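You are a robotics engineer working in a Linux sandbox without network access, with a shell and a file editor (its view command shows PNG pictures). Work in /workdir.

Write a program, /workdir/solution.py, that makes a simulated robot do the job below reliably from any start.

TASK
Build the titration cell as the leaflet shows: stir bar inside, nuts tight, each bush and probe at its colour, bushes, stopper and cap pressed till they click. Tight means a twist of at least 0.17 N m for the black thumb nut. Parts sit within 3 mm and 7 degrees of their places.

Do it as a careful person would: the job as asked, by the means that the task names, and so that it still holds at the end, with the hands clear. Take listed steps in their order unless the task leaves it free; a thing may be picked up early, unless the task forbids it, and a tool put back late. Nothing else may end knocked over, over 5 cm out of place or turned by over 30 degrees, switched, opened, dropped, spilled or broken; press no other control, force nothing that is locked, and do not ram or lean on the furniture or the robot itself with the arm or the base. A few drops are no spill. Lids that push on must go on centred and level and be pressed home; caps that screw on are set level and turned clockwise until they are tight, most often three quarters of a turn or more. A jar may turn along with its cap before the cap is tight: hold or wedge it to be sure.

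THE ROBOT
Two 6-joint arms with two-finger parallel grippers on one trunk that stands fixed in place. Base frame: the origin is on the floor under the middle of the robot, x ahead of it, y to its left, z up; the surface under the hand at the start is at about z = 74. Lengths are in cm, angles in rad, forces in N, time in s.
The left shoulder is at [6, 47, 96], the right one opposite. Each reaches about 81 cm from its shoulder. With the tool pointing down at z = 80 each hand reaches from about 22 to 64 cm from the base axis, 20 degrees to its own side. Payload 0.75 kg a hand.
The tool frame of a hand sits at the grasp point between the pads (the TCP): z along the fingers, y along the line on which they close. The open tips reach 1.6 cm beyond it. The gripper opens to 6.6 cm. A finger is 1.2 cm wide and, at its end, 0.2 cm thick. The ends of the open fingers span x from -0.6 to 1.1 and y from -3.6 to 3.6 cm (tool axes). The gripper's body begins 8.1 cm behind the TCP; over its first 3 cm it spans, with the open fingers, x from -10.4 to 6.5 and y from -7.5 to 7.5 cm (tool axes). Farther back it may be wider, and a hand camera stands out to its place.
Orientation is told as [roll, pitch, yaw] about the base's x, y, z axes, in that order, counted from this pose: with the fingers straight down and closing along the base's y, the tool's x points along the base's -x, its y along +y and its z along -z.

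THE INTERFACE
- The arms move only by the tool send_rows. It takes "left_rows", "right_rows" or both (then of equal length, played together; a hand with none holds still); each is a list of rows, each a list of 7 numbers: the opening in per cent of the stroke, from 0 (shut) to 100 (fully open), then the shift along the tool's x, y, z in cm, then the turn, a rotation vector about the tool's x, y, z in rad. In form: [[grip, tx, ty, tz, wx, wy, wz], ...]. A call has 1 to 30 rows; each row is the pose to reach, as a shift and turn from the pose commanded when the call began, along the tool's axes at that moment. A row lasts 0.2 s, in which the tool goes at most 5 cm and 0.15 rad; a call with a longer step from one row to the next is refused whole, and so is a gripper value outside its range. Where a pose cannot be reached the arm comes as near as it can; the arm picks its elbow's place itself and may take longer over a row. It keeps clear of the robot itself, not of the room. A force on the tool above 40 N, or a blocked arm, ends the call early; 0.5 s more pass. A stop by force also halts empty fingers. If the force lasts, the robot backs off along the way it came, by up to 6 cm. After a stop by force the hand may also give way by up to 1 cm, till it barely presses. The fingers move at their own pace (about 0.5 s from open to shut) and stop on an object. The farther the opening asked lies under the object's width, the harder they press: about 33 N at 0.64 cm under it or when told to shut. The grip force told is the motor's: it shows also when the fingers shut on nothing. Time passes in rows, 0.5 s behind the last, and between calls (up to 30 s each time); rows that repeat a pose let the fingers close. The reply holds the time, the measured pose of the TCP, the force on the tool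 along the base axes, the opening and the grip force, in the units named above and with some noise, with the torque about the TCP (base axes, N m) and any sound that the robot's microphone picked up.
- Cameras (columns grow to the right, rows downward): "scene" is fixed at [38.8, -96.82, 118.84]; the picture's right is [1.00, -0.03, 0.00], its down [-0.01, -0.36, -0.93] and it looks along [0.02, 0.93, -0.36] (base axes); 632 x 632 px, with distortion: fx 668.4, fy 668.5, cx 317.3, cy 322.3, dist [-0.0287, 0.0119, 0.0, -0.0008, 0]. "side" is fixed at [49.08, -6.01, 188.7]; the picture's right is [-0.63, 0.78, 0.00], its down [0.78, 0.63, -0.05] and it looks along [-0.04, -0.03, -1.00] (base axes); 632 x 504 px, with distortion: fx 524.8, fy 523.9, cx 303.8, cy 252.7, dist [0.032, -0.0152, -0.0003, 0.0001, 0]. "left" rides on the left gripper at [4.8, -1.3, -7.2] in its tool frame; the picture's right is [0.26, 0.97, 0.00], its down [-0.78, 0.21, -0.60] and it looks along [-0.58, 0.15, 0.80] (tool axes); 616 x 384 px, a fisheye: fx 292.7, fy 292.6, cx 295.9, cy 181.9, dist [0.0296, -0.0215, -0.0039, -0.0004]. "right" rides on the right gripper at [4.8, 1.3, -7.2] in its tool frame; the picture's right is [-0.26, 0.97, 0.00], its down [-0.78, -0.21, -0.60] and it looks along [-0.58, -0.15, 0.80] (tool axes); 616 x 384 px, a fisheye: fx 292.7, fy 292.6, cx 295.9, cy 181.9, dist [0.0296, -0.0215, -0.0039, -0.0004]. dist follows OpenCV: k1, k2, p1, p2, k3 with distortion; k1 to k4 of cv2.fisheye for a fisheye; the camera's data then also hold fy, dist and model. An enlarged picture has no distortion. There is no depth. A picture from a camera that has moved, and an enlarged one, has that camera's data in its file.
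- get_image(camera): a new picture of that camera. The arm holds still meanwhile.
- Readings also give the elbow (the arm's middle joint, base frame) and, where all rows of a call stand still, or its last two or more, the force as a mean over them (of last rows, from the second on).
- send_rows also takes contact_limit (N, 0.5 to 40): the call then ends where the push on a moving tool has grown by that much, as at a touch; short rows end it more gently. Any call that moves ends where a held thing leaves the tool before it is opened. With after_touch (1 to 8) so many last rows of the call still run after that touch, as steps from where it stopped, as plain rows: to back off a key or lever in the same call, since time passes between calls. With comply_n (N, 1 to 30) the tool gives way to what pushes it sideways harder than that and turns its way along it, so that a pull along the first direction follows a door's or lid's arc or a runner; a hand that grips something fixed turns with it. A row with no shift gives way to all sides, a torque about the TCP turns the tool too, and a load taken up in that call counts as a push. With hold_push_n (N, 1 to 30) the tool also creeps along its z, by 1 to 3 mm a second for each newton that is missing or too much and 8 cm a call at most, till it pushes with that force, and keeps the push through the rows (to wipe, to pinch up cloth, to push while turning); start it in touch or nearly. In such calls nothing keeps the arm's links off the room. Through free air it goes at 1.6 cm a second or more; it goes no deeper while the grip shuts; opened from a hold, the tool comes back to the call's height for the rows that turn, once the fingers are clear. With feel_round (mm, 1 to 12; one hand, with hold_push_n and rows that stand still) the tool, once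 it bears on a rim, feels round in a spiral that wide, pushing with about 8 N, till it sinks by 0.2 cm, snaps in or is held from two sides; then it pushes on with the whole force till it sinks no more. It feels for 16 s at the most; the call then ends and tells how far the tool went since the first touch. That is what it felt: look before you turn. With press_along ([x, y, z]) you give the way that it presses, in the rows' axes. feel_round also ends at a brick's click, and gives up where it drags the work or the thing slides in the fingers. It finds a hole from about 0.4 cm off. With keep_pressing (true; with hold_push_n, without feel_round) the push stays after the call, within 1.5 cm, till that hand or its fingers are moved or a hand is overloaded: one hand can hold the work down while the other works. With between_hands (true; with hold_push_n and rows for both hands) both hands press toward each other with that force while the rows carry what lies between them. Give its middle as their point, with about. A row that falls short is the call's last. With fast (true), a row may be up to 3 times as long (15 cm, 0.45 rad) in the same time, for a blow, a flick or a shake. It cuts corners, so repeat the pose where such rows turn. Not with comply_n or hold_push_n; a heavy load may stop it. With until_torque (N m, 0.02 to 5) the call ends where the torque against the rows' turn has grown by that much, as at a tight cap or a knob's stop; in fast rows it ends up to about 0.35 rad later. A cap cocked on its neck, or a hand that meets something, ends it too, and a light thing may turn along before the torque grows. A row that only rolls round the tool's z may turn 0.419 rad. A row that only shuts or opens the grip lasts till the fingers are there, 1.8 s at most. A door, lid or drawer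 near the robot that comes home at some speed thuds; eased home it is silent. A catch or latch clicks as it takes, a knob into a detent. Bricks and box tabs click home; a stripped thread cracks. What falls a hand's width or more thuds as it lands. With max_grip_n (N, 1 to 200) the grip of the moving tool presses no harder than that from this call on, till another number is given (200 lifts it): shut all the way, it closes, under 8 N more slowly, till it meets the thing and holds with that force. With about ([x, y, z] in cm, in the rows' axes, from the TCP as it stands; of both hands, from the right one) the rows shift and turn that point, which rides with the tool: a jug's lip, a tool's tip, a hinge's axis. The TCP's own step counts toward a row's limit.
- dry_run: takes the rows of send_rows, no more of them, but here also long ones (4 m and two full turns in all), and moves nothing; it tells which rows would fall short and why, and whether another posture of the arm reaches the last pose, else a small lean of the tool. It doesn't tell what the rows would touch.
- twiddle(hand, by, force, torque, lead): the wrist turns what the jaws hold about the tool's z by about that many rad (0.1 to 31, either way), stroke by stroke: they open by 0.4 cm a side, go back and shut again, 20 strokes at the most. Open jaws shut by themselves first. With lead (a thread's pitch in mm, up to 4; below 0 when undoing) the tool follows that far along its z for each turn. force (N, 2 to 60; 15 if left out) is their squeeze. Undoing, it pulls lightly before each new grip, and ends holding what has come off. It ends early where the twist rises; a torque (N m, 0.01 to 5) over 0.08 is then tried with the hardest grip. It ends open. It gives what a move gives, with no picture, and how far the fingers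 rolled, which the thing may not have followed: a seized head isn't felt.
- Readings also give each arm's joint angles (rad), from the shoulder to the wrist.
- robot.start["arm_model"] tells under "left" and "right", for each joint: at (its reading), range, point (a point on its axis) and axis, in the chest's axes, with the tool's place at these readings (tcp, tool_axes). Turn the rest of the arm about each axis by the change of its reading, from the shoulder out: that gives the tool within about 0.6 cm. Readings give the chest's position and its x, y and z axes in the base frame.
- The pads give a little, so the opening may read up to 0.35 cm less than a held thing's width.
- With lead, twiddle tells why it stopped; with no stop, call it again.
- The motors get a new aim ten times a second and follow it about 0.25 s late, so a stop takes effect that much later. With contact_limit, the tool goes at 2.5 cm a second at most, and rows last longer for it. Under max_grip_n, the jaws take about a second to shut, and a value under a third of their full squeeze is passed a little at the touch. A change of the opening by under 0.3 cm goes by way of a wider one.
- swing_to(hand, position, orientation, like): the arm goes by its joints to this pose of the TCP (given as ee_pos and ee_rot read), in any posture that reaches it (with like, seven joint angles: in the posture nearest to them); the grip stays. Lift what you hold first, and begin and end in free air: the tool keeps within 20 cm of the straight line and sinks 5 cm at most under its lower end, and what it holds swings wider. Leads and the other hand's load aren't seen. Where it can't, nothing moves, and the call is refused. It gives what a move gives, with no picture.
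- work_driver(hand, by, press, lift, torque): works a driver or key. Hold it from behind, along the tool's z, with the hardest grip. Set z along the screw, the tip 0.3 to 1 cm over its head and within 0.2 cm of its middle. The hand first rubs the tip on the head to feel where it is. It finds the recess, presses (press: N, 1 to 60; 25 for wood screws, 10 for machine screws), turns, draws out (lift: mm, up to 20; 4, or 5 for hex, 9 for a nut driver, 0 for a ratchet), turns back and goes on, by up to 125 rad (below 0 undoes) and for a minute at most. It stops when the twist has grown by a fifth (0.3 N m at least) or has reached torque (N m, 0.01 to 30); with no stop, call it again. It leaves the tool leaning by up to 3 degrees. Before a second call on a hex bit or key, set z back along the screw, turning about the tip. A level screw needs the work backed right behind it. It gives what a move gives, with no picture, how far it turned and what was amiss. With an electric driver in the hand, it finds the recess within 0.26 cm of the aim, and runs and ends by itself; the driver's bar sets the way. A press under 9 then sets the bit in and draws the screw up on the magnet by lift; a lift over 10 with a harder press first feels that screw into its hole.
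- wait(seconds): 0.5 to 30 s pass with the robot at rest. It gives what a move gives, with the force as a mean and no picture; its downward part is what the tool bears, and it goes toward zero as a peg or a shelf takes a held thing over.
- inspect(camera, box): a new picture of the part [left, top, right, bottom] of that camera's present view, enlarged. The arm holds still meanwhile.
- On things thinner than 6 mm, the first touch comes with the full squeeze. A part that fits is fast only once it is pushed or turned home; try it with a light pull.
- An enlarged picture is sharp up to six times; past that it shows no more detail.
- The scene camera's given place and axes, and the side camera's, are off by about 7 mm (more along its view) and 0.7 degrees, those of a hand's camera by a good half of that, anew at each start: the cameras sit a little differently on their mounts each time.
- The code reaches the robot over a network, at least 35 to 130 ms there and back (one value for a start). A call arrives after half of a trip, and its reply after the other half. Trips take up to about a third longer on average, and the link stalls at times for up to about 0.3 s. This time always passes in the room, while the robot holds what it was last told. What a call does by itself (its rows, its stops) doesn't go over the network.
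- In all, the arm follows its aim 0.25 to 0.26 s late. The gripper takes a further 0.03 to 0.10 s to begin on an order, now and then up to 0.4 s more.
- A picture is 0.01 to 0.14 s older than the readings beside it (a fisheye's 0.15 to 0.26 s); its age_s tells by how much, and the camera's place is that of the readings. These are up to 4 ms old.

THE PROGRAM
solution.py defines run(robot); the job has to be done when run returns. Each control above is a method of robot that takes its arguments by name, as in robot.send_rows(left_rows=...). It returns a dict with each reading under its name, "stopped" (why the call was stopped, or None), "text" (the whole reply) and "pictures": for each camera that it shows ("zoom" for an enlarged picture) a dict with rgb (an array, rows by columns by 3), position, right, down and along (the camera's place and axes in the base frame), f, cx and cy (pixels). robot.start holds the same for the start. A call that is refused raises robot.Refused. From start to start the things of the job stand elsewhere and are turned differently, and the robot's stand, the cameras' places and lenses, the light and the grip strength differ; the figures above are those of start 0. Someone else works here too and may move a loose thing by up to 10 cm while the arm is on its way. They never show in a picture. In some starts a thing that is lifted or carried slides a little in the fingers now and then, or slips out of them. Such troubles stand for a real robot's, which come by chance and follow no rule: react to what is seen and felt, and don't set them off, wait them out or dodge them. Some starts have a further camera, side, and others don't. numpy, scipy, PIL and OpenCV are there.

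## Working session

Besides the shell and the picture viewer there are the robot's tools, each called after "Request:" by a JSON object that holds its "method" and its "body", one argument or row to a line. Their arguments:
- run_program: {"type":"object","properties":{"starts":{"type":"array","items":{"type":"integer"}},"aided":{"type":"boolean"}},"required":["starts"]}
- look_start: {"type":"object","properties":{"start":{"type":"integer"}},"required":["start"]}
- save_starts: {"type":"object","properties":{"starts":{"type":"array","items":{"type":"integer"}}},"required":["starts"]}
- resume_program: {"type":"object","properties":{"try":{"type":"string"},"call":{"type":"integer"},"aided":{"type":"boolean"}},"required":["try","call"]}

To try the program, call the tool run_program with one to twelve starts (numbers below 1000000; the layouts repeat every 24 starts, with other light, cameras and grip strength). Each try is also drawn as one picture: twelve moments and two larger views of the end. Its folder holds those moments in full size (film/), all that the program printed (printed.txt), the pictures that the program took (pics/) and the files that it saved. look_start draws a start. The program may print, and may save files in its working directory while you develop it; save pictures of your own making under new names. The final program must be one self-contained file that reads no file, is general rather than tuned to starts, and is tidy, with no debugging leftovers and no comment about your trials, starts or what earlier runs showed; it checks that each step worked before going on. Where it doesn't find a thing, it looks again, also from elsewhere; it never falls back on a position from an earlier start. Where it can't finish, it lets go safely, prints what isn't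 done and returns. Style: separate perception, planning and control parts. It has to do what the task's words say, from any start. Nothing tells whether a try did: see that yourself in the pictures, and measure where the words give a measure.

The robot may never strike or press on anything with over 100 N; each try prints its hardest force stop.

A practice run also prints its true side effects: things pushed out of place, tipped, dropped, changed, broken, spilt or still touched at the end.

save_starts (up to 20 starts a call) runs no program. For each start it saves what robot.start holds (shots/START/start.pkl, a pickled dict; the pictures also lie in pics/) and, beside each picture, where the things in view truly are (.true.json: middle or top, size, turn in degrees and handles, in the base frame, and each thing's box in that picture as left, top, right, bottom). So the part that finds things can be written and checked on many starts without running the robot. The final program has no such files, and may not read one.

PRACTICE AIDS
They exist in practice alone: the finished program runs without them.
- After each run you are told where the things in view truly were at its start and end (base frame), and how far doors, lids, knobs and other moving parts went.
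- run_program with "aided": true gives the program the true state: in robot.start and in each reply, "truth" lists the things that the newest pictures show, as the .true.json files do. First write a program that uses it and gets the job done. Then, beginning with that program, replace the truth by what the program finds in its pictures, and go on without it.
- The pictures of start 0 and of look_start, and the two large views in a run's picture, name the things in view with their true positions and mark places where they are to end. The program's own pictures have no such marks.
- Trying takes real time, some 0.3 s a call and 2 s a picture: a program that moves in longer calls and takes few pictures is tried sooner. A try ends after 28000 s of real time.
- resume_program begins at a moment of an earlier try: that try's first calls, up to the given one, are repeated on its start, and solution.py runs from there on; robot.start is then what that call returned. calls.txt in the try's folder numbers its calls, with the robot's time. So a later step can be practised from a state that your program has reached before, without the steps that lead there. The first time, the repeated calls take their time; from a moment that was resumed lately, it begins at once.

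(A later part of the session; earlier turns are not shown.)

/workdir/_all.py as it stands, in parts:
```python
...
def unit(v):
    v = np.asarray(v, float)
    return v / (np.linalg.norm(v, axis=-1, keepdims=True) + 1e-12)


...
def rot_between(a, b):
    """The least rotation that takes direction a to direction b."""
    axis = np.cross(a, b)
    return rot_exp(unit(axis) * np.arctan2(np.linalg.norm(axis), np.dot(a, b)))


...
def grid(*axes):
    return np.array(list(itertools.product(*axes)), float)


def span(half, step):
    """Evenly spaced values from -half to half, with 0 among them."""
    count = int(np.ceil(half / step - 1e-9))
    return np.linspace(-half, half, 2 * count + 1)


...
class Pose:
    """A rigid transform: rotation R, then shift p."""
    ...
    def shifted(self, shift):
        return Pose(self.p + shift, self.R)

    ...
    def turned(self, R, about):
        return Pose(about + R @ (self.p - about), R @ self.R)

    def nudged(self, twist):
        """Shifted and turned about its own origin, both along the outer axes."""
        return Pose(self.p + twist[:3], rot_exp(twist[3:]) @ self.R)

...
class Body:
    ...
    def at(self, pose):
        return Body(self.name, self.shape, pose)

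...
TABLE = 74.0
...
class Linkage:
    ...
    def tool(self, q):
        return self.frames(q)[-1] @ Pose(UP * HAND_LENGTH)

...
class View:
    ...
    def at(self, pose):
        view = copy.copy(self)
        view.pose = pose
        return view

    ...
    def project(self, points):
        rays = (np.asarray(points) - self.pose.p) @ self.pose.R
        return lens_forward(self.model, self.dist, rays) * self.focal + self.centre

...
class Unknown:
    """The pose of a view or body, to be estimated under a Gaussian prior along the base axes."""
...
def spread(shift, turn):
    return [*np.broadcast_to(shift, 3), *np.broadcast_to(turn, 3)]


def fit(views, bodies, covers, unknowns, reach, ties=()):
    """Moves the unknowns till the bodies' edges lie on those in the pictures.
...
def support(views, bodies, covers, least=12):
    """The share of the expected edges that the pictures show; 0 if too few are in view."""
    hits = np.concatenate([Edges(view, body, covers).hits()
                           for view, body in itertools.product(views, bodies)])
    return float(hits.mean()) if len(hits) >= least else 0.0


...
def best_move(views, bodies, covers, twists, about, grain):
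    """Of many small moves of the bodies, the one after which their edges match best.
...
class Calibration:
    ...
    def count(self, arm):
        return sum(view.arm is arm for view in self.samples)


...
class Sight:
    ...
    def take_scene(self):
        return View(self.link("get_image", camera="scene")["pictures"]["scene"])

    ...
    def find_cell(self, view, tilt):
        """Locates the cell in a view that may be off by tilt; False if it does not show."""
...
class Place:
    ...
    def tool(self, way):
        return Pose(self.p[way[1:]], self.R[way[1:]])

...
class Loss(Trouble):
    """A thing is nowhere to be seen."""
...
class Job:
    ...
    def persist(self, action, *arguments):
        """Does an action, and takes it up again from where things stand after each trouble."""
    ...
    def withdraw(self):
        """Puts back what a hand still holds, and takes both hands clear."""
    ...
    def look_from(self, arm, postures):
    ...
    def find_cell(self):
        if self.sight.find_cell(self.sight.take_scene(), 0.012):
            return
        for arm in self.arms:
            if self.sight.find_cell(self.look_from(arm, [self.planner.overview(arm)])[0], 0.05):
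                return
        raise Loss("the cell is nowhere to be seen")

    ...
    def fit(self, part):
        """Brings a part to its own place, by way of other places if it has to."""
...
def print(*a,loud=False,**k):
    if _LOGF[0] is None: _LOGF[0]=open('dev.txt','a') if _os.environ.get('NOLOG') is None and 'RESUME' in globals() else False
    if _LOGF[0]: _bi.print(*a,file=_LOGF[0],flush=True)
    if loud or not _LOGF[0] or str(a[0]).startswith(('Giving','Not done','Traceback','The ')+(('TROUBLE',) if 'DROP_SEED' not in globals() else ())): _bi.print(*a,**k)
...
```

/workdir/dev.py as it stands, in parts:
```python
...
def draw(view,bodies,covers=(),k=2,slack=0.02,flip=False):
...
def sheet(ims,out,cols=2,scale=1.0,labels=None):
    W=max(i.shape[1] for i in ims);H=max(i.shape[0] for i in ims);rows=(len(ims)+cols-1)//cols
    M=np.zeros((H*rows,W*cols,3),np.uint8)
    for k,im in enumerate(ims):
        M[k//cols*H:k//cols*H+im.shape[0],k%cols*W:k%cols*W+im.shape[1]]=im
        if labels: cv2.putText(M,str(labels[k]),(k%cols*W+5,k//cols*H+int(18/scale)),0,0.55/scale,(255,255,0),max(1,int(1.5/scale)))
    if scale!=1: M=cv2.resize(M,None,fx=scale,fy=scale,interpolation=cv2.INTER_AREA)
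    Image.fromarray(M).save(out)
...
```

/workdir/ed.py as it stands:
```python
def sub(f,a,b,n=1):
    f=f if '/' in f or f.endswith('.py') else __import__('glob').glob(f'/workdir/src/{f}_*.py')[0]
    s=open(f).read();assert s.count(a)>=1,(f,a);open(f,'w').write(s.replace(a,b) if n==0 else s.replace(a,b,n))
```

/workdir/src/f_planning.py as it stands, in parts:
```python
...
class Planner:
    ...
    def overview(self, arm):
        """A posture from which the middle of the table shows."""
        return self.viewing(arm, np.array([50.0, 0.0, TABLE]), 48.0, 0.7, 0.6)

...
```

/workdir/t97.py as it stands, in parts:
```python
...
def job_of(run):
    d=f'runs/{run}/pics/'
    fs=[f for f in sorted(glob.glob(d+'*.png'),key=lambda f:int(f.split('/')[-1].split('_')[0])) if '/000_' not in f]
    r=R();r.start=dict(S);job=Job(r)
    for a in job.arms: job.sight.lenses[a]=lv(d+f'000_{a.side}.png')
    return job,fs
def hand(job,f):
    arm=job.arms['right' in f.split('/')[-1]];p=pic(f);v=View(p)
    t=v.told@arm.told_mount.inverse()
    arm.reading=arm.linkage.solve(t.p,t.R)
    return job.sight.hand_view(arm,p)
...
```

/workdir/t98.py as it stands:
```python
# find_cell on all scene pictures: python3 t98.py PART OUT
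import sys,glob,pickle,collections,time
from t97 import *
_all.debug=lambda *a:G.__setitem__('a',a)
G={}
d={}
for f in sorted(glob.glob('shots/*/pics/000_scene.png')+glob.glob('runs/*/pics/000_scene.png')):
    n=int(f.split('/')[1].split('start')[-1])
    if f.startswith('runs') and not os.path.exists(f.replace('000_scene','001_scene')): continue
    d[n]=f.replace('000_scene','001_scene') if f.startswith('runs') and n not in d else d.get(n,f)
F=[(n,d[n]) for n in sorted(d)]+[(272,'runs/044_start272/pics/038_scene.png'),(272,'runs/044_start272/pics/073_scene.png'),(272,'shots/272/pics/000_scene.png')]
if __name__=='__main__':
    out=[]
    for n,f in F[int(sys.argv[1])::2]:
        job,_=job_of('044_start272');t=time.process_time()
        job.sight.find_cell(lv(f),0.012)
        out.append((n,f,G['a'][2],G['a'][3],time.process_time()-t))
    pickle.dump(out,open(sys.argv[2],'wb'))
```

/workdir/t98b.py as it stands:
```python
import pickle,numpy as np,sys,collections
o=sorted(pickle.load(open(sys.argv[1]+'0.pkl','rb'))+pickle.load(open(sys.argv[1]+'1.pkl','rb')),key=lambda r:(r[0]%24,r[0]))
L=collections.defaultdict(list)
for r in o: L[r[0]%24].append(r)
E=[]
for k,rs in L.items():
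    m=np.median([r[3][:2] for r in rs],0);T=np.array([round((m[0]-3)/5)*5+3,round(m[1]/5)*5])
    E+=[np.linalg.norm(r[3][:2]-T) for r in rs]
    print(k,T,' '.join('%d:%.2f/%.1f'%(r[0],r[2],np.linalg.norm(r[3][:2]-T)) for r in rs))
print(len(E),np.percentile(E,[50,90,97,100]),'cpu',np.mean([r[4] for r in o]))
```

```bash
cd /workdir; sed -i 's/^from t97 import \*/from t97 import *\nimport _all/' t98.py; export OMP_NUM_THREADS=1; (python3 t98.py 0 fa0.pkl & python3 t98.py 1 fa1.pkl; wait); python3 t98b.py fa
```

```text
0 [48  0] 0:0.74/1.0 24:0.72/2.0 48:0.87/1.9 240:0.61/0.5 264:0.80/3.1
1 [58 -5] 1:0.78/1.2 25:0.90/0.2 241:0.91/1.1 265:0.68/0.4
2 [53 -5] 2:0.74/0.5 26:0.85/1.4 242:0.85/1.4 266:0.84/1.6
3 [48 -5] 3:0.79/0.1 27:0.79/1.1 243:0.82/0.2 267:0.77/1.4
4 [53 -5] 4:0.94/1.3 28:0.78/2.8 100:0.90/1.2 244:0.81/2.5 268:0.92/0.7
5 [58  0] 5:0.78/1.4 29:0.85/0.7 77:0.62/1.6 245:0.91/1.2 269:0.77/0.3
6 [ 48 -10] 6:0.89/0.7 30:0.85/1.3 246:0.79/1.4 270:0.77/1.9
7 [48  0] 7:0.88/1.3 31:0.90/0.8 247:0.81/0.3 271:0.87/1.2
8 [ 48 -10] 8:0.74/1.5 32:0.90/0.1 248:0.93/2.1 272:0.60/6.6 272:0.77/1.1 272:0.58/6.8 272:0.77/1.2
9 [53  0] 9:0.84/0.6 33:0.71/1.7 249:0.69/0.4 273:0.70/1.6
10 [ 48 -10] 10:0.86/1.6 34:0.81/0.5 250:0.85/1.8 274:0.90/1.7 5002:0.76/0.2
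11 [ 48 -10] 11:0.83/0.3 35:0.82/1.5 251:0.81/0.5 275:0.89/1.0
12 [53  0] 12:0.87/1.4 36:0.86/0.5 252:0.84/2.1
13 [48  0] 13:0.81/0.6 37:0.74/1.5 253:0.71/0.5
14 [ 53 -10] 14:0.89/0.8 38:0.85/1.6 254:0.77/1.6
15 [48 10] 15:0.57/0.7 39:0.70/1.9 255:0.75/1.1
16 [ 53 -10] 16:0.82/0.5 40:0.83/0.3 256:0.86/1.1
17 [48 -5] 17:0.89/1.4 41:0.59/4.5 257:0.84/0.5 1001:0.93/1.1 77777:0.87/1.0
18 [ 43 -10] 18:0.93/0.4 42:0.73/0.9 258:0.89/1.6
19 [ 48 -10] 19:0.76/1.8 43:0.72/0.8 259:0.89/1.0
20 [53 -5] 20:0.85/1.0 44:0.81/1.7 260:0.82/0.5
21 [48  0] 21:0.79/1.5 45:0.84/1.2 261:0.77/1.6
22 [48  0] 22:0.53/1.5 46:0.82/0.2 262:0.89/0.7
23 [43  0] 23:0.80/1.0 47:0.87/1.3 263:0.83/0.6
93 [1.1965165  1.8920721  3.42602248 6.76639278] cpu 4.229167038086021
```

```bash
cd /workdir; cat > t99.py <<'E'
from t98 import *
import _all
def go(f,tilt=0.012):
    job,_=job_of('044_start272');view=lv(f);cell=job.world.cell
    def guess(seen, pose, half):
        shifts = grid(span(half, 0.5), span(half, 0.5), [0], [0], [0], span(0.3, 0.15))
        twist, score = best_move([seen], [cell.at(pose)], [], shifts, pose.p, 0.5)
        return score, pose.nudged(twist)
    def refine(pose, farther):
        line = cell.at(pose).middle - view.pose.p
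        shift = unit(line * [1, 1, 0]) * farther
        seen = view.at(view.pose.turned(rot_between(line, line + shift), view.pose.p))
        body = cell.at(guess(seen, pose.shifted(shift), 1.5)[1])
        unknowns = [Unknown(body, spread((9.0, 9.0, 1e-3), (1e-4, 1e-4, 0.2))),
                    Unknown(seen, spread(0.7, tilt), prior=view.pose)]
        for reach in (1.0, 0.4):
            fit([seen], [body], [], unknowns, reach)
        return support([seen], [body], [], 150), body.pose, seen
    guesses = [guess(view, Pose([x, y, TABLE]), 4.0) for x, y in grid(np.arange(34, 75, 8), np.arange(-28, 29, 8))]
    guesses.sort(key=lambda scored: -scored[0])
    best=(0,)
    for s,pose in guesses[:5]:
        rs=[refine(pose,fa) for fa in (-5,0,5)]
        print('%.2f'%s,pose.p[:2],[('%.2f'%r[0],*r[1].p[:2].round(1).tolist()) for r in rs])
        best=max(best,*rs,key=lambda r:r[0])
    rs=[refine(best[1],fa) for fa in (-8,-6,-4,-2,0,2,4,6,8)]
    print('  again',[('%.2f'%r[0],*r[1].p[:2].round(1).tolist()) for r in rs])
    b2=max(rs,key=lambda r:r[0]);ims=[]
    for b in (best,b2):
        c=(b[2].project(cell.at(b[1]).middle)*5).astype(int)
        ims.append(draw(b[2],[cell.at(b[1])],k=5)[c[1]-300:c[1]+300,c[0]-350:c[0]+350])
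    return ims
ims=[]
for f in ['runs/044_start272/pics/001_scene.png',d[41]]: ims+=go(f)
sheet(ims,'v/a.png',2,0.8)
E
python3 t99.py
```

```text
0.09 [ 48. -10.] [('0.57', 47.9, -9.3), ('0.40', 46.4, -7.6), ('0.31', 47.9, -14.3)]
0.04 [35. 17.] [('0.15', 35.8, 17.8), ('0.13', 36.6, 15.2), ('0.12', 35.6, 15.4)]
0.03 [ 43.5 -18.5] [('0.21', 44.0, -19.8), ('0.24', 41.4, -10.2), ('0.24', 43.8, -20.4)]
0.03 [ 46. -10.] [('0.58', 45.7, -3.6), ('0.40', 46.4, -7.6), ('0.32', 48.9, -15.3)]
0.03 [51.   3.5] [('0.29', 48.7, 6.5), ('0.31', 48.1, 6.6), ('0.22', 52.2, -1.2)]
  again [('0.28', 45.9, -6.5), ('0.28', 45.8, -6.5), ('0.23', 47.4, -4.1), ('0.26', 47.5, -8.5), ('0.24', 47.3, -8.8), ('0.25', 43.4, -4.0), ('0.25', 47.6, -8.8), ('0.32', 45.8, -9.2), ('0.33', 45.8, -9.2)]
0.12 [48. -6.] [('0.59', 46.7, -0.7), ('0.46', 47.6, -5.4), ('0.38', 47.7, -7.0)]
0.06 [69.5 17. ] [('0.26', 70.3, 16.3), ('0.30', 71.1, 15.0), ('0.28', 74.2, 12.7)]
0.06 [70.5 16. ] [('0.26', 69.0, 18.3), ('0.33', 72.2, 15.8), ('0.29', 71.7, 13.5)]
0.05 [ 50. -14.] [('0.38', 49.3, -10.9), ('0.40', 50.1, -13.5), ('0.38', 50.9, -17.0)]
0.05 [46. -5.] [('0.46', 46.1, -2.0), ('0.46', 47.6, -5.4), ('0.24', 48.4, -10.5)]
  again [('0.26', 46.5, 1.1), ('0.27', 46.8, -0.1), ('0.25', 43.7, 3.7), ('0.29', 46.1, -3.8), ('0.26', 47.4, -2.9), ('0.29', 47.8, -4.2), ('0.32', 46.2, -4.2), ('0.27', 48.4, -8.9), ('0.28', 49.1, -10.6)]
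```

View /workdir/v/a.png

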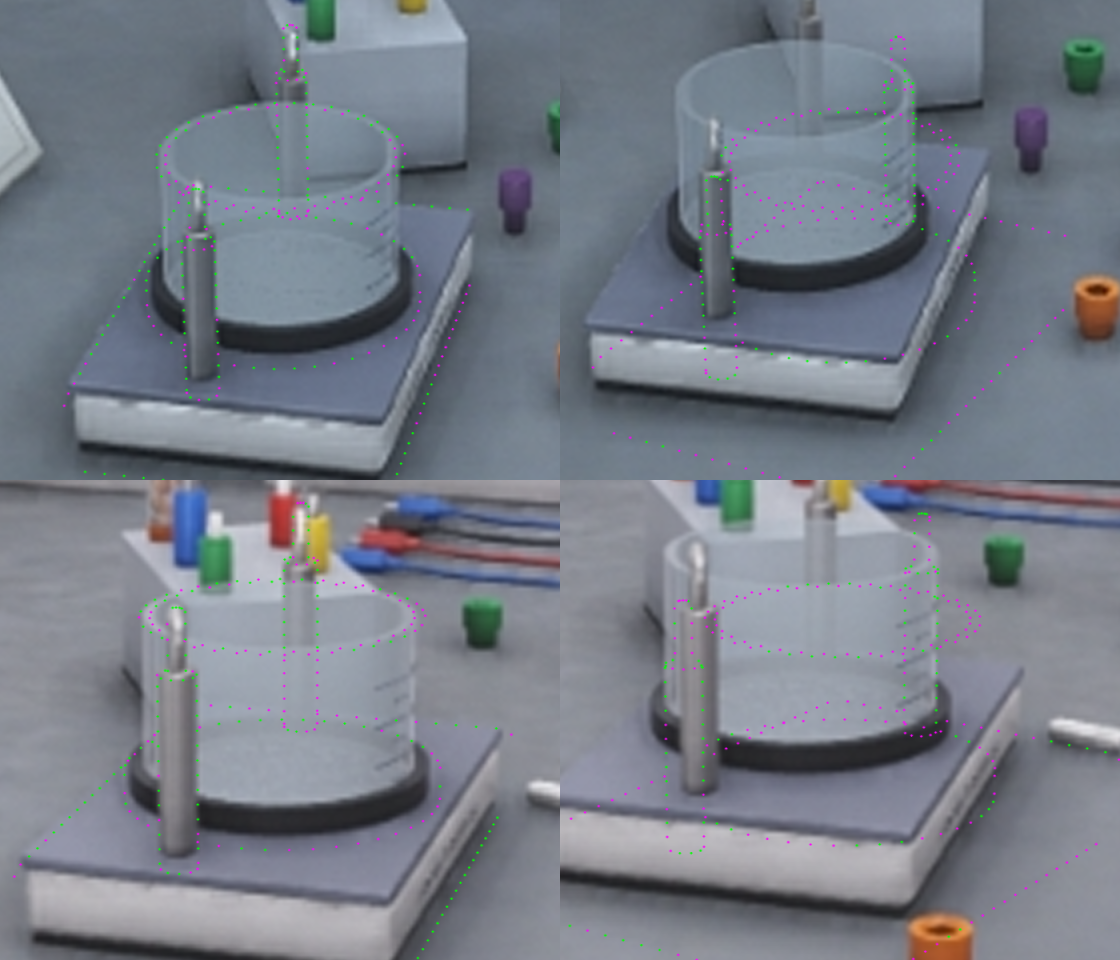

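```bash
cd /workdir; python3 - <<'E'
from ed import sub
sub('e','''        def refine(pose, farther):
            line = cell.at(pose).middle - view.pose.p
            shift = unit(line * [1, 1, 0]) * farther
            seen = view.at(view.pose.turned(rot_between(line, line + shift), view.pose.p))
''','''        def refine(camera, pose, farther):
            line = cell.at(pose).middle - camera.p
            shift = unit(line * [1, 1, 0]) * farther
            seen = view.at(camera.turned(rot_between(line, line + shift), camera.p))
''')
sub('e','''            return support([seen], [body], [], 150), body.pose

''','''            return support([seen], [body], [], 150), seen.pose, body.pose

''')
sub('e','''        share, pose = max((refine(pose, farther) for _, pose in guesses[:5]
                           for farther in (-5, 0, 5)), key=lambda scored: scored[0])
''','''        fits = [refine(view.pose, pose, farther)
                for _, pose in guesses[:5] for farther in (-5, 0, 5)]
        for step in (3.0, 2.0, 1.0):
            _, camera, pose = max(fits, key=lambda scored: scored[0])
            fits += [refine(camera, pose, farther) for farther in span(2 * step, step)]
        share, _, pose = max(fits, key=lambda scored: scored[0])
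''')
E
grep -n "def span" -A4 src/a_geometry.py; export OMP_NUM_THREADS=1; python3 -c "import dev"; (python3 t98.py 0 fb0.pkl & python3 t98.py 1 fb1.pkl; wait); python3 t98b.py fb
```

```text
73:def span(half, step):
74-    """Evenly spaced values from -half to half, with 0 among them."""
75-    count = int(np.ceil(half / step - 1e-9))
76-    return np.linspace(-half, half, 2 * count + 1)
77-
0 [48  0] 0:0.76/1.0 24:0.72/2.0 48:0.87/1.9 240:0.62/0.5 264:0.80/3.1
1 [58 -5] 1:0.78/1.2 25:0.90/0.2 241:0.91/1.1 265:0.69/0.5
2 [53 -5] 2:0.75/0.5 26:0.88/1.4 242:0.86/1.4 266:0.84/1.6
3 [48 -5] 3:0.79/0.1 27:0.79/1.1 243:0.83/0.2 267:0.77/1.4
4 [53 -5] 4:0.94/1.3 28:0.80/2.7 100:0.90/1.2 244:0.81/2.5 268:0.92/0.7
5 [58  0] 5:0.78/1.4 29:0.87/0.7 77:0.64/1.6 245:0.92/1.3 269:0.78/0.3
6 [ 48 -10] 6:0.89/0.7 30:0.85/1.3 246:0.79/1.4 270:0.77/1.9
7 [48  0] 7:0.88/1.3 31:0.90/0.8 247:0.82/0.3 271:0.87/1.2
8 [ 48 -10] 8:0.74/1.5 32:0.90/0.1 248:0.93/2.1 272:0.77/1.2 272:0.77/1.1 272:0.76/1.2 272:0.78/1.1
9 [53  0] 9:0.84/0.6 33:0.72/1.7 249:0.69/0.4 273:0.71/1.6
10 [ 48 -10] 10:0.86/1.6 34:0.82/0.5 250:0.85/1.8 274:0.90/1.7 5002:0.77/0.1
11 [ 48 -10] 11:0.83/0.3 35:0.82/1.5 251:0.82/0.5 275:0.89/1.0
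12 [53  0] 12:0.87/1.4 36:0.86/0.5 252:0.84/2.1
13 [48  0] 13:0.81/0.6 37:0.75/1.6 253:0.72/0.5
14 [ 53 -10] 14:0.89/0.8 38:0.85/1.5 254:0.77/1.6
15 [48 10] 15:0.63/0.5 39:0.71/1.9 255:0.75/1.1
16 [ 53 -10] 16:0.82/0.5 40:0.83/0.3 256:0.86/1.1
17 [48 -5] 17:0.90/1.5 41:0.72/0.1 257:0.84/0.4 1001:0.93/1.1 77777:0.87/1.0
18 [ 43 -10] 18:0.93/0.4 42:0.73/0.9 258:0.89/1.6
19 [ 48 -10] 19:0.76/1.8 43:0.73/0.7 259:0.89/1.0
20 [53 -5] 20:0.85/1.0 44:0.81/1.7 260:0.84/0.6
21 [48  0] 21:0.80/1.5 45:0.84/1.2 261:0.78/1.5
22 [48  0] 22:0.74/1.5 46:0.82/0.2 262:0.90/0.7
23 [43  0] 23:0.80/1.0 47:0.87/1.3 263:0.85/0.5
93 [1.11877294 1.78456319 2.19114722 3.09821104] cpu 4.949137844290322
```

```bash
cd /workdir; python3 - <<'E'
from ed import sub
sub('h','''        if self.sight.find_cell(self.sight.take_scene(), 0.012):
            return
        for arm in self.arms:
            if self.sight.find_cell(self.look_from(arm, [self.planner.overview(arm)])[0], 0.05):
                return
        raise Loss("the cell is nowhere to be seen")
''','''        """Looks for the cell with each camera in turn, going on from the one that was last used."""
        for arm in itertools.islice(self.lookouts, 3):
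            if arm is None:
                view, tilt = self.sight.take_scene(), 0.012
            else:
                view, tilt = self.look_from(arm, [self.planner.overview(arm)])[0], 0.05
            if self.sight.find_cell(view, tilt):
                return
        raise Loss("the cell is nowhere to be seen")
''')
sub('h','''        self.latches_due = 0 ''','''        self.lookouts = itertools.cycle([None, *self.arms])
        self.latches_due = 0 ''')
E
ls x; cat x/full.py; cat mk.py; sed -n 240,360p src/f_planning.py
```

```text
bar.py
barexp.py
baronly.py
bush.py
closeups.py
drop.py
explore.py
flex.py
full.py
latchexp.py
lid.py
nonut.py
nut.py
nutexp.py
refuse.py
rest.py
VERBOSE={'grip','enter'}
def main(job):
    job.run()
import sys,glob
src='\n\n'.join(open(f).read() for f in sorted(glob.glob('/workdir/src/*.py')))
if len(sys.argv)>1:
    src+='\n\n'+open('/workdir/hook.py').read()+'\n'+open(sys.argv[1]).read()+'\nRESUME=%r\n'%((sys.argv[2],int(sys.argv[3])) if len(sys.argv)>2 else None,)
compile(src,'solution.py','exec');open('/workdir/solution.py','w').write(src)
        cost = (1.5 * (np.arccos(np.minimum(-R[:, 2, 2], 1.0)) - 0.5) ** 2
                + 0.3 * excess(3.0, height.min(1)) + excess(behind, 0.0))
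        return np.where((height.min(1) > 0.6) & (behind < 3.0), cost, np.inf)

    def goals(self, part):
        """The places that count as a part's own.

        The bar is let go of as low over the vessel's floor as the fingers get: in the middle and
        in line with the studs, or else, if that is out of reach, in line with an arm.
        """
        if part.kind is not BAR:
            return [Place(self, part, part.home, part.kind.entry + 1.2, is_last=True)]
        ways = [(part.home.spun(np.pi / 2), 0.0)]
        for arm, ahead in itertools.product(self.arms, (0.0, 0.8, 1.6, 2.2)):
            heading = rot_z(bearing(part.home.p - arm.linkage.shoulder))
            ways.append((Pose(part.home.p, heading) @ Pose([ahead, 0, 0]), ASKEW_COST + ahead))
        return [Place(self, part, (pose @ BAR.centred("lying")).raised(fall),
                      POST_TOP - VESSEL_FLOOR, is_last=True,
                      extra=cost + 1.3 * fall + 5.0 * excess(fall, 3.5))
                for pose, cost in ways for fall in np.arange(0.3, 4.8, 0.4)]

    def in_place(self, part):
        """The leg by which a part that has come to be in its seat is taken there and pressed."""
        return next(iter(cheapest([[goal] * 2 for goal in self.goals(part)[:1]])), None)

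    def relays(self, part, rests):
        """Free places on the table where a part may be set down and taken anew, by spot."""
        kind, ground = part.kind, self.world.ground
        others = np.vstack([body.pose(body.shape.skin[::4]) for body in self.world.bodies
                            if body is not part]) * [1, 1, 0] + UP * (TABLE + 0.5)
        hull, room, spots = kind.shape.hull, (1.5 if kind is LID else 3.5), []
        rested = [Pose(R=rot_z(part.pose.yaw + turn * np.pi / 6)) @ kind.rests[rest]
                  for rest in rests
                  for turn in range(12 if kind.sides == 1 or rest == "lying" else 1)]
        for at in [part.pose.p[:2], *(ground.middle[:2] + grid(span(20, 5), span(45, 5)))]:
            near = others[np.linalg.norm(others[:, :2] - at, axis=1) < hull.radius * 2 + room]
            poses = [pose.shifted([*at, TABLE]) for pose in rested]
            spots.append([Place(self, part, pose, HOVER) for pose in poses
                          if ground.distance(pose(hull.corners)).max() < 1.0
                          and hull.distance(pose.inverse()(near)).min(initial=room) >= room])
        return spots

    def route(self, part):
        """The legs by which a part gets to its own place."""
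        kind = part.kind
        racked = "racked" in kind.rests and part.pose.tilt < 0.5
        start = Place(self, part, part.pose, kind.entry + 0.8 if racked else HOVER)
        for tool in part.tried:
            start.cost[:, (start.R * tool.R).sum((-1, -2)) > 2.85] += 3.0
        goals = self.goals(part)
        routes = [[start, goal] for goal in goals]
        legs = cheapest(routes)
        if racked or legs and legs[0].cost < 2 * LEG_COST - 0.5:
            return legs
        goals = [leg.end for leg, in itertools.islice(ranked([[goal] * 2 for goal in goals]), 12)]
        upright = kind.stands and part.pose.tilt < 2.0
        spots = self.relays(part, ["upright" if upright else "lying"])
        legs = cheapest(routes + [[start, relay, goal]
                                  for spot in spots for relay in spot for goal in goals])
        if legs:
            return legs
        spots = self.relays(part, [rest for rest in kind.rests if rest in ("upright", "lying")])
        return cheapest([[start, first, second, goal] for spot in spots for goal in goals[:1]
                         for first, second in itertools.permutations(spot, 2)])

    def arc(self, arm, nut, lean, limit):
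        """The tool poses, clockwise, in which an arm can hold a nut with a lean, up to a cost."""
        at, tools = nut.home.p, []
        ahead = bearing(at - arm.linkage.shoulder)
        for sense in (1, -1):
            tools.reverse()
            q = arm.linkage.solve(at, leaning(lean, ahead))
            for turn in np.arange(sense < 0, 14) * STROKE_STEP * sense:
                tool = pinch(lean, ahead + turn, at, at[2] + NUT.band[0])
                before, q = q, arm.linkage.solve(tool.p + UP * 0.6, tool.R, q)
                if (strain(q) + self.hand_cost(tool.p[None], tool.R[None])[0] > limit
                        or abs(q[4]) < 0.25 or turn and np.abs(q - before).max() > 0.3):
                    break
                tools.append(tool)
        return tools

    def stroke(self, nut):
        """The arm that can turn a nut farthest in one go, and its tool poses for that."""
        for limit in (1.3, 2.5, 4.0, 7.0):
            arcs = [(np.cos(lean), arm, self.arc(arm, nut, lean, limit))
                    for arm in self.arms for lean in np.radians(np.arange(5, 56, 5))]
            _, arm, tools = max(arcs, key=lambda arc: arc[0] * len(arc[2]))
            if len(tools) > 8:
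                break
        return arm, tools

    def swings(self, arm, goal):
        """Pairs of postures over the arm's own and over a goal, with a clear swing between."""
        def moving(q):
            bodies = arm.linkage.bodies(q, max(arm.width, arm.opening), arm.side)
            return bodies + ([arm.load.at(bodies[0].pose @ arm.hold)] if arm.load else [])

        def lifted(q, level):
            height = max(0.0, TABLE + level - min(body.bottom for body in moving(q)))
            tool = arm.linkage.within_reach(arm.linkage.tool(q).raised(height))
            return arm.linkage.solve(tool.p, tool.R, q) if height else q

        def passes_other(a, b, gap):
            return all(gap_between(moving(q), other, 1.0) > gap
                       for q in arm.linkage.straight_way(a, b))

        fixed, other = self.obstacles(arm, arm.load), arm.other.bodies()
        least = gap_between(moving(arm.q), other, 0.6) - 0.1
        for level, gap in TRAVEL_LEVELS:
            a, b = lifted(arm.q, level), lifted(goal, level)
            way = np.linspace(a, b, int(np.abs(b - a) @ [25, 25, 15, 5, 5, 3]) + 3)
            if (all(clearance(moving(q), fixed, gap) >= gap for q in way)
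                    and passes_other(arm.q, a, least) and passes_other(b, goal, 0.5)):
                yield a, b
```

View /workdir/runs/044_start269/film.png

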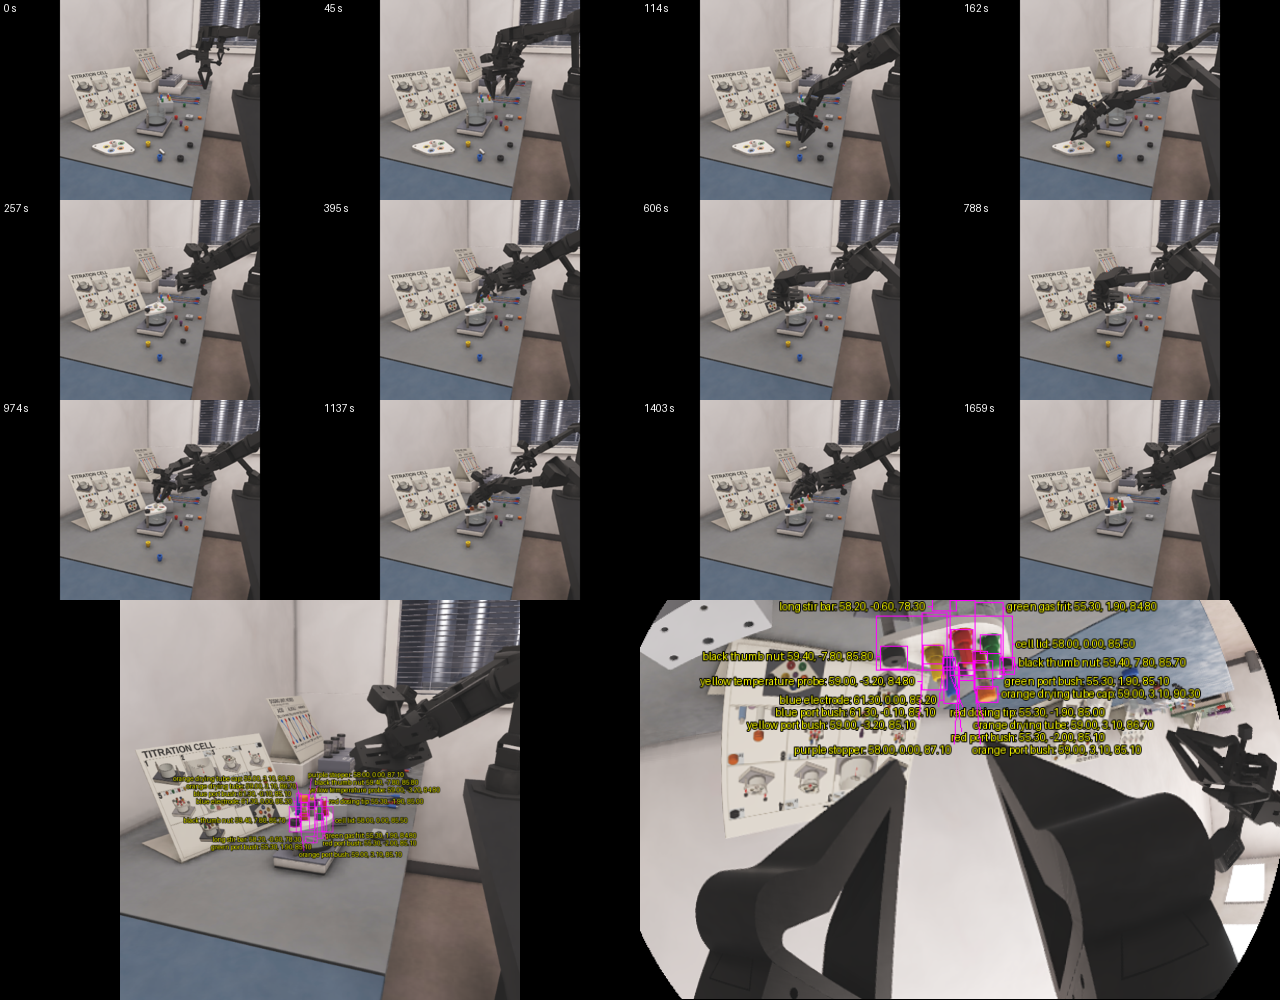

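```bash
cd /workdir; cat > x/lookout.py <<'E'
def main(job):
    real=job.sight.find_cell;n=[0]
    spoil=1+int(job.robot.start['left_ee_pos'][0]*100)%2
    def fake(view,tilt):
        ok=real(view,tilt);n[0]+=1
        print('look',n[0],tilt,ok,job.world.cell.pose.p if ok else None,loud=True)
        if n[0]==1 and ok: job.world.cell.pose=job.world.cell.pose.shifted([-2.3,7.5,0])
        if n[0]==2 and spoil==2: job.world.cell.pose=None;return False
        return ok
    job.sight.find_cell=fake
    global debug
    debug=lambda *a:None
    job.persist(job.explore)
    print('cell',job.world.cell.pose.p,[job.sight.calibration.count(a) for a in job.arms],'missing',[p.name for p in job.world.parts if p.pose is None],loud=True)
    job.withdraw()
E
python3 mk.py x/lookout.py
```

```text
(no output)
```

Request:
{"method": "run_program", "body": {
  "starts": [272,25,39,42,47,38],
  "aided": true
}}

```text
start 272: the program ran to its end; ended at 131 s after 97 calls; force stops 0; side effects: none; picture: runs/046_start272/film.png
truly, at the start (base frame, cm): long stir bar middle [28.8, -7.3, 74.5], turned -46.0 degrees; cell lid middle [51.6, 24.5, 75.5], turned -100.0 degrees; blue electrode middle [53.0, -34.4, 79.8], turned -66.0 degrees; yellow temperature probe middle [47.4, -34.1, 79.4], turned -66.0 degrees; red dosing tip middle [49.5, -38.7, 79.6], turned -66.0 degrees; green gas frit middle [50.9, -29.8, 79.4], turned -66.0 degrees; orange drying tube middle [55.0, -38.9, 81.3], turned -66.0 degrees; black thumb nut middle [33.1, 23.5, 74.7], turned 126.0 degrees; black thumb nut middle [31.4, 14.8, 74.7], turned 106.0 degrees; blue port bush middle [47.0, 11.2, 75.1], turned -61.0 degrees; yellow port bush middle [30.1, 9.7, 75.1], turned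 31.0 degrees; red port bush middle [33.7, -17.5, 75.1], turned -6.0 degrees; green port bush middle [39.5, -34.1, 75.1], turned 8.0 degrees; orange port bush middle [34.9, -9.7, 75.1], turned 155.0 degrees; orange drying tube cap middle [34.7, -33.0, 74.6], turned -1.0 degrees; purple stopper middle [40.5, -24.5, 75.5], turned -60.0 degrees
truly, at the end (base frame, cm): long stir bar middle [28.8, -7.3, 74.5], turned -46.0 degrees; cell lid middle [51.6, 24.5, 75.5], turned -100.0 degrees; blue electrode middle [53.0, -34.4, 79.8], turned -66.0 degrees; yellow temperature probe middle [47.4, -34.1, 79.4], turned -66.0 degrees; red dosing tip middle [49.5, -38.7, 79.6], turned -66.0 degrees; green gas frit middle [50.9, -29.8, 79.4], turned -66.0 degrees; orange drying tube middle [55.0, -38.9, 81.3], turned -66.0 degrees; black thumb nut middle [33.1, 23.5, 74.7], turned 126.0 degrees; black thumb nut middle [31.4, 14.8, 74.7], turned 106.0 degrees; blue port bush middle [47.0, 11.2, 75.1], turned -61.0 degrees; yellow port bush middle [30.1, 9.7, 75.1], turned 31.0 degrees; red port bush middle [33.7, -17.5, 75.1], turned -6.0 degrees; green port bush middle [39.5, -34.1, 75.1], turned 8.0 degrees; orange port bush middle [34.9, -9.7, 75.1], turned 155.0 degrees; orange drying tube cap middle [34.7, -33.0, 74.6], turned -1.0 degrees; purple stopper middle [40.5, -24.5, 75.5], turned -60.0 degrees
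look 1 0.012 True [47.03 -9.39 74.  ]
look 2 0.05 True [48.35 -9.76 74.  ]
look 3 0.05 True [ 47.06 -10.06  74.  ]
cell [48.13 -9.65 74.  ] [9, 8] missing []
end 97 t=162 06:43:41

start 25: the program ran to its end; ended at 86 s after 61 calls; force stops 0; side effects: none; picture: runs/046_start25/film.png
truly, at the start (base frame, cm): long stir bar middle [40.1, 7.7, 74.5], turned -5.0 degrees; cell lid middle [62.0, 27.3, 75.5], turned -108.0 degrees; blue electrode middle [66.1, -21.7, 79.8], turned -65.0 degrees; yellow temperature probe middle [60.5, -21.5, 79.4], turned -65.0 degrees; red dosing tip middle [62.6, -26.1, 79.6], turned -65.0 degrees; green gas frit middle [64.0, -17.2, 79.4], turned -65.0 degrees; orange drying tube middle [68.2, -26.2, 81.3], turned -65.0 degrees; black thumb nut middle [46.0, 22.6, 74.7], turned 32.0 degrees; black thumb nut middle [40.5, 17.8, 74.7], turned -144.0 degrees; blue port bush middle [40.1, 24.0, 75.1], turned 85.0 degrees; yellow port bush middle [47.7, -0.4, 75.1], turned -121.0 degrees; red port bush middle [41.2, -16.3, 75.1], turned 69.0 degrees; green port bush middle [46.1, -32.3, 75.1], turned 150.0 degrees; orange port bush middle [46.3, 12.5, 75.1], turned 7.0 degrees; orange drying tube cap middle [40.3, -33.6, 74.6], turned -70.0 degrees; purple stopper middle [39.8, -7.9, 75.5], turned -158.0 degrees
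truly, at the end (base frame, cm): long stir bar middle [40.1, 7.7, 74.5], turned -5.0 degrees; cell lid middle [62.0, 27.3, 75.5], turned -108.0 degrees; blue electrode middle [66.1, -21.7, 79.8], turned -65.0 degrees; yellow temperature probe middle [60.5, -21.5, 79.4], turned -65.0 degrees; red dosing tip middle [62.6, -26.1, 79.6], turned -65.0 degrees; green gas frit middle [64.0, -17.2, 79.4], turned -65.0 degrees; orange drying tube middle [68.2, -26.2, 81.3], turned -65.0 degrees; black thumb nut middle [46.0, 22.6, 74.7], turned 32.0 degrees; black thumb nut middle [40.5, 17.8, 74.7], turned -144.0 degrees; blue port bush middle [40.1, 24.0, 75.1], turned 85.0 degrees; yellow port bush middle [47.7, -0.4, 75.1], turned -121.0 degrees; red port bush middle [41.2, -16.3, 75.1], turned 69.0 degrees; green port bush middle [46.1, -32.3, 75.1], turned 150.0 degrees; orange port bush middle [46.3, 12.5, 75.1], turned 7.0 degrees; orange drying tube cap middle [40.3, -33.6, 74.6], turned -70.0 degrees; purple stopper middle [39.8, -7.9, 75.5], turned -158.0 degrees
look 1 0.012 True [58.2  -4.87 74.  ]
cell [58.04 -4.79 74.  ] [8, 8] missing []
end 61 t=122 06:43:08

start 39: the program ran to its end; ended at 86 s after 61 calls; force stops 0; side effects: none; picture: runs/046_start39/film.png
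truly, at the start (base frame, cm): long stir bar middle [29.9, 24.1, 74.5], turned -106.0 degrees; cell lid middle [54.3, 36.6, 75.5], turned 107.0 degrees; blue electrode middle [59.3, -9.1, 79.8], turned -114.0 degrees; yellow temperature probe middle [55.7, -4.8, 79.4], turned -114.0 degrees; red dosing tip middle [53.7, -9.3, 79.6], turned -114.0 degrees; green gas frit middle [61.3, -4.5, 79.4], turned -114.0 degrees; orange drying tube middle [57.3, -13.6, 81.3], turned -114.0 degrees; black thumb nut middle [27.5, 40.2, 74.7], turned 49.0 degrees; black thumb nut middle [29.6, 32.7, 74.7], turned -34.0 degrees; blue port bush middle [50.6, 22.4, 75.1], turned -87.0 degrees; yellow port bush middle [37.8, 28.7, 75.1], turned 76.0 degrees; red port bush middle [46.3, -5.4, 75.1], turned -15.0 degrees; green port bush middle [54.2, -29.7, 75.1], turned 41.0 degrees; orange port bush middle [31.9, 12.3, 75.1], turned 23.0 degrees; orange drying tube cap middle [39.5, -19.8, 74.6], turned 74.0 degrees; purple stopper middle [36.4, -2.6, 75.5], turned -84.0 degrees
truly, at the end (base frame, cm): long stir bar middle [29.9, 24.1, 74.5], turned -106.0 degrees; cell lid middle [54.3, 36.6, 75.5], turned 107.0 degrees; blue electrode middle [59.3, -9.1, 79.8], turned -114.0 degrees; yellow temperature probe middle [55.7, -4.8, 79.4], turned -114.0 degrees; red dosing tip middle [53.7, -9.3, 79.6], turned -114.0 degrees; green gas frit middle [61.3, -4.5, 79.4], turned -114.0 degrees; orange drying tube middle [57.3, -13.6, 81.3], turned -114.0 degrees; black thumb nut middle [27.5, 40.2, 74.7], turned 49.0 degrees; black thumb nut middle [29.6, 32.7, 74.7], turned -34.0 degrees; blue port bush middle [50.6, 22.4, 75.1], turned -87.0 degrees; yellow port bush middle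 [37.8, 28.7, 75.1], turned 76.0 degrees; red port bush middle [46.3, -5.4, 75.1], turned -15.0 degrees; green port bush middle [54.2, -29.7, 75.1], turned 41.0 degrees; orange port bush middle [31.9, 12.3, 75.1], turned 23.0 degrees; orange drying tube cap middle [39.5, -19.8, 74.6], turned 74.0 degrees; purple stopper middle [36.4, -2.6, 75.5], turned -84.0 degrees
look 1 0.012 True [49.09 11.51 74.  ]
cell [46.85 10.72 74.  ] [4, 9] missing []
end 61 t=123 06:43:10

start 42: the program ran to its end; ended at 133 s after 97 calls; force stops 0; side effects: none; picture: runs/046_start42/film.png
truly, at the start (base frame, cm): long stir bar middle [29.5, -7.5, 74.5], turned -95.0 degrees; cell lid middle [52.7, 19.6, 75.5], turned 17.0 degrees; blue electrode middle [50.4, -37.9, 79.8], turned -109.0 degrees; yellow temperature probe middle [46.5, -33.9, 79.4], turned -109.0 degrees; red dosing tip middle [44.9, -38.7, 79.6], turned -109.0 degrees; green gas frit middle [52.1, -33.2, 79.4], turned -109.0 degrees; orange drying tube middle [48.8, -42.7, 81.3], turned -109.0 degrees; black thumb nut middle [26.0, 13.9, 74.7], turned 164.0 degrees; black thumb nut middle [29.4, 4.8, 74.7], turned 104.0 degrees; blue port bush middle [39.5, 19.6, 75.1], turned 163.0 degrees; yellow port bush middle [43.6, 2.8, 75.1], turned 7.0 degrees; red port bush middle [42.8, -23.4, 75.1], turned 98.0 degrees; green port bush middle [30.1, -38.6, 75.1], turned 110.0 degrees; orange port bush middle [29.1, -2.3, 75.1], turned -176.0 degrees; orange drying tube cap middle [27.9, -46.9, 74.6], turned 134.0 degrees; purple stopper middle [30.7, -34.1, 75.5], turned 121.0 degrees
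truly, at the end (base frame, cm): long stir bar middle [29.5, -7.5, 74.5], turned -95.0 degrees; cell lid middle [52.7, 19.6, 75.5], turned 17.0 degrees; blue electrode middle [50.4, -37.9, 79.8], turned -109.0 degrees; yellow temperature probe middle [46.5, -33.9, 79.4], turned -109.0 degrees; red dosing tip middle [44.9, -38.7, 79.6], turned -109.0 degrees; green gas frit middle [52.1, -33.2, 79.4], turned -109.0 degrees; orange drying tube middle [48.8, -42.7, 81.3], turned -109.0 degrees; black thumb nut middle [26.0, 13.9, 74.7], turned 164.0 degrees; black thumb nut middle [29.4, 4.8, 74.7], turned 104.0 degrees; blue port bush middle [39.5, 19.6, 75.1], turned 163.0 degrees; yellow port bush middle [43.6, 2.8, 75.1], turned 7.0 degrees; red port bush middle [42.8, -23.4, 75.1], turned 98.0 degrees; green port bush middle [30.1, -38.6, 75.1], turned 110.0 degrees; orange port bush middle [29.1, -2.3, 75.1], turned -176.0 degrees; orange drying tube cap middle [27.9, -46.9, 74.6], turned 134.0 degrees; purple stopper middle [30.7, -34.1, 75.5], turned 121.0 degrees
look 1 0.012 True [ 42.68 -10.86  74.  ]
look 2 0.05 False None
look 3 0.05 True [41.92 -9.63 74.  ]
cell [ 42.52 -10.04  74.  ] [10, 8] missing []
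end 97 t=166 06:43:11

start 47: the program ran to its end; ended at 132 s after 97 calls; force stops 0; side effects: none; picture: runs/046_start47/film.png
truly, at the start (base frame, cm): long stir bar middle [28.2, 23.0, 74.5], turned 69.0 degrees; cell lid middle [49.6, 18.9, 75.5], turned 155.0 degrees; blue electrode middle [53.7, -22.6, 79.8], turned -64.0 degrees; yellow temperature probe middle [48.2, -22.5, 79.4], turned -64.0 degrees; red dosing tip middle [50.3, -27.0, 79.6], turned -64.0 degrees; green gas frit middle [51.6, -18.1, 79.4], turned -64.0 degrees; orange drying tube middle [55.9, -27.1, 81.3], turned -64.0 degrees; black thumb nut middle [23.7, 28.9, 74.7], turned 55.0 degrees; black thumb nut middle [34.7, 24.9, 74.7], turned 167.0 degrees; blue port bush middle [32.9, 33.2, 75.1], turned -131.0 degrees; yellow port bush middle [32.2, 11.1, 75.1], turned -148.0 degrees; red port bush middle [33.1, -7.8, 75.1], turned 128.0 degrees; green port bush middle [36.9, -18.6, 75.1], turned 163.0 degrees; orange port bush middle [26.1, 8.2, 75.1], turned 111.0 degrees; orange drying tube cap middle [25.0, -34.9, 74.6], turned 73.0 degrees; purple stopper middle [31.9, -12.2, 75.5], turned -140.0 degrees
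truly, at the end (base frame, cm): long stir bar middle [28.2, 23.0, 74.5], turned 69.0 degrees; cell lid middle [49.6, 18.9, 75.5], turned 155.0 degrees; blue electrode middle [53.7, -22.6, 79.8], turned -64.0 degrees; yellow temperature probe middle [48.2, -22.5, 79.4], turned -64.0 degrees; red dosing tip middle [50.3, -27.0, 79.6], turned -64.0 degrees; green gas frit middle [51.6, -18.1, 79.4], turned -64.0 degrees; orange drying tube middle [55.9, -27.1, 81.3], turned -64.0 degrees; black thumb nut middle [23.7, 28.9, 74.7], turned 55.0 degrees; black thumb nut middle [34.7, 24.9, 74.7], turned 167.0 degrees; blue port bush middle [32.9, 33.2, 75.1], turned -131.0 degrees; yellow port bush middle [32.2, 11.1, 75.1], turned -148.0 degrees; red port bush middle [33.1, -7.8, 75.1], turned 128.0 degrees; green port bush middle [36.9, -18.6, 75.1], turned 163.0 degrees; orange port bush middle [26.1, 8.2, 75.1], turned 111.0 degrees; orange drying tube cap middle [25.0, -34.9, 74.6], turned 73.0 degrees; purple stopper middle [31.9, -12.2, 75.5], turned -140.0 degrees
look 1 0.012 True [41.92  0.75 74.  ]
look 2 0.05 True [42.87 15.25 74.  ]
look 3 0.05 True [41.11  0.46 74.  ]
cell [42.96  0.16 74.  ] [10, 8] missing []
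end 97 t=162 06:43:35

start 38: the program ran to its end; ended at 163 s after 127 calls; force stops 0; side effects: none; picture: runs/046_start38/film.png
truly, at the start (base frame, cm): long stir bar middle [36.8, -14.2, 74.5], turned -117.0 degrees; cell lid middle [57.8, 11.0, 75.5], turned 88.0 degrees; blue electrode middle [58.2, -30.8, 79.8], turned -126.0 degrees; yellow temperature probe middle [55.6, -25.9, 79.4], turned -126.0 degrees; red dosing tip middle [52.7, -29.9, 79.6], turned -126.0 degrees; green gas frit middle [61.1, -26.8, 79.4], turned -126.0 degrees; orange drying tube middle [55.3, -34.9, 81.3], turned -126.0 degrees; black thumb nut middle [34.2, 11.0, 74.7], turned 138.0 degrees; black thumb nut middle [40.6, 5.4, 74.7], turned -147.0 degrees; blue port bush middle [41.7, 14.4, 75.1], turned -63.0 degrees; yellow port bush middle [35.7, -0.1, 75.1], turned -90.0 degrees; red port bush middle [42.0, -16.2, 75.1], turned -117.0 degrees; green port bush middle [35.5, -38.8, 75.1], turned -160.0 degrees; orange port bush middle [37.8, -8.8, 75.1], turned 36.0 degrees; orange drying tube cap middle [37.6, -48.8, 74.6], turned -130.0 degrees; purple stopper middle [33.4, -34.8, 75.5], turned -161.0 degrees
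truly, at the end (base frame, cm): long stir bar middle [36.8, -14.2, 74.5], turned -117.0 degrees; cell lid middle [57.8, 11.0, 75.5], turned 88.0 degrees; blue electrode middle [58.2, -30.8, 79.8], turned -126.0 degrees; yellow temperature probe middle [55.6, -25.9, 79.4], turned -126.0 degrees; red dosing tip middle [52.7, -29.9, 79.6], turned -126.0 degrees; green gas frit middle [61.1, -26.8, 79.4], turned -126.0 degrees; orange drying tube middle [55.3, -34.9, 81.3], turned -126.0 degrees; black thumb nut middle [34.2, 11.0, 74.7], turned 138.0 degrees; black thumb nut middle [40.6, 5.4, 74.7], turned -147.0 degrees; blue port bush middle [41.7, 14.4, 75.1], turned -63.0 degrees; yellow port bush middle [35.7, -0.1, 75.1], turned -90.0 degrees; red port bush middle [42.0, -16.2, 75.1], turned -117.0 degrees; green port bush middle [35.5, -38.8, 75.1], turned -160.0 degrees; orange port bush middle [37.8, -8.8, 75.1], turned 36.0 degrees; orange drying tube cap middle [37.6, -48.8, 74.6], turned -130.0 degrees; purple stopper middle [33.4, -34.8, 75.5], turned -161.0 degrees
look 1 0.012 True [ 51.47 -10.13  74.  ]
look 2 0.05 True [43.89 12.37 74.  ]
look 3 0.05 True [ 53.11 -10.48  74.  ]
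cell [ 53.27 -10.8   74.  ] [9, 8] missing []
end 127 t=204 06:43:12
```

```bash
cd /workdir; cat > t100.py <<'E'
from t97 import *
import _all
G={}
_all.debug=lambda *a:G.__setitem__('a',a)
ims=[];lab=[]
for run in ('046_start272','046_start42','046_start47','046_start38'):
    job,fs=job_of(run)
    for f in fs[10:13]:
        if 'zoom' in f or 'scene' in f: continue
        v=hand(job,f)
        arm=v.arm
        if np.linalg.norm(arm.tool.p-arm.linkage.tool(job.planner.overview(arm)).p)>3: continue
        ok=job.sight.find_cell(v,0.05);print(f,G['a'][2:])
        ims.append(draw(v,[job.world.cell] if ok else [],k=1,flip=True));lab.append(f[9:])
    for f in fs[13:]:
        v=hand(job,f);arm=v.arm
        if np.linalg.norm(arm.tool.p-arm.linkage.tool(job.planner.overview(arm)).p)>3: continue
        ok=job.sight.find_cell(v,0.05);print(f,G['a'][2:])
        ims.append(draw(v,[job.world.cell] if ok else [],k=1,flip=True));lab.append(f[9:])
sheet(ims,'v/a.png',2,1.0,lab)
E
python3 t100.py
```

```text
runs/046_start272/pics/040_left.png (0.39, array([33.52,  0.2 , 74.  ]))
runs/046_start272/pics/044_right.png (0.86, array([ 47.12, -10.14,  74.  ]))
runs/046_start42/pics/040_left.png (0.91, array([ 43.48, -10.59,  74.  ]))
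runs/046_start42/pics/044_right.png (0.9, array([41.96, -9.55, 74.  ]))
runs/046_start47/pics/040_left.png (0.91, array([42.2 ,  0.03, 74.  ]))
runs/046_start47/pics/044_right.png (0.88, array([41.05,  0.41, 74.  ]))
runs/046_start38/pics/041_left.png (0.75, array([52.9 , -9.71, 74.  ]))
runs/046_start38/pics/080_right.png (0.81, array([ 53.16, -10.46,  74.  ]))
```

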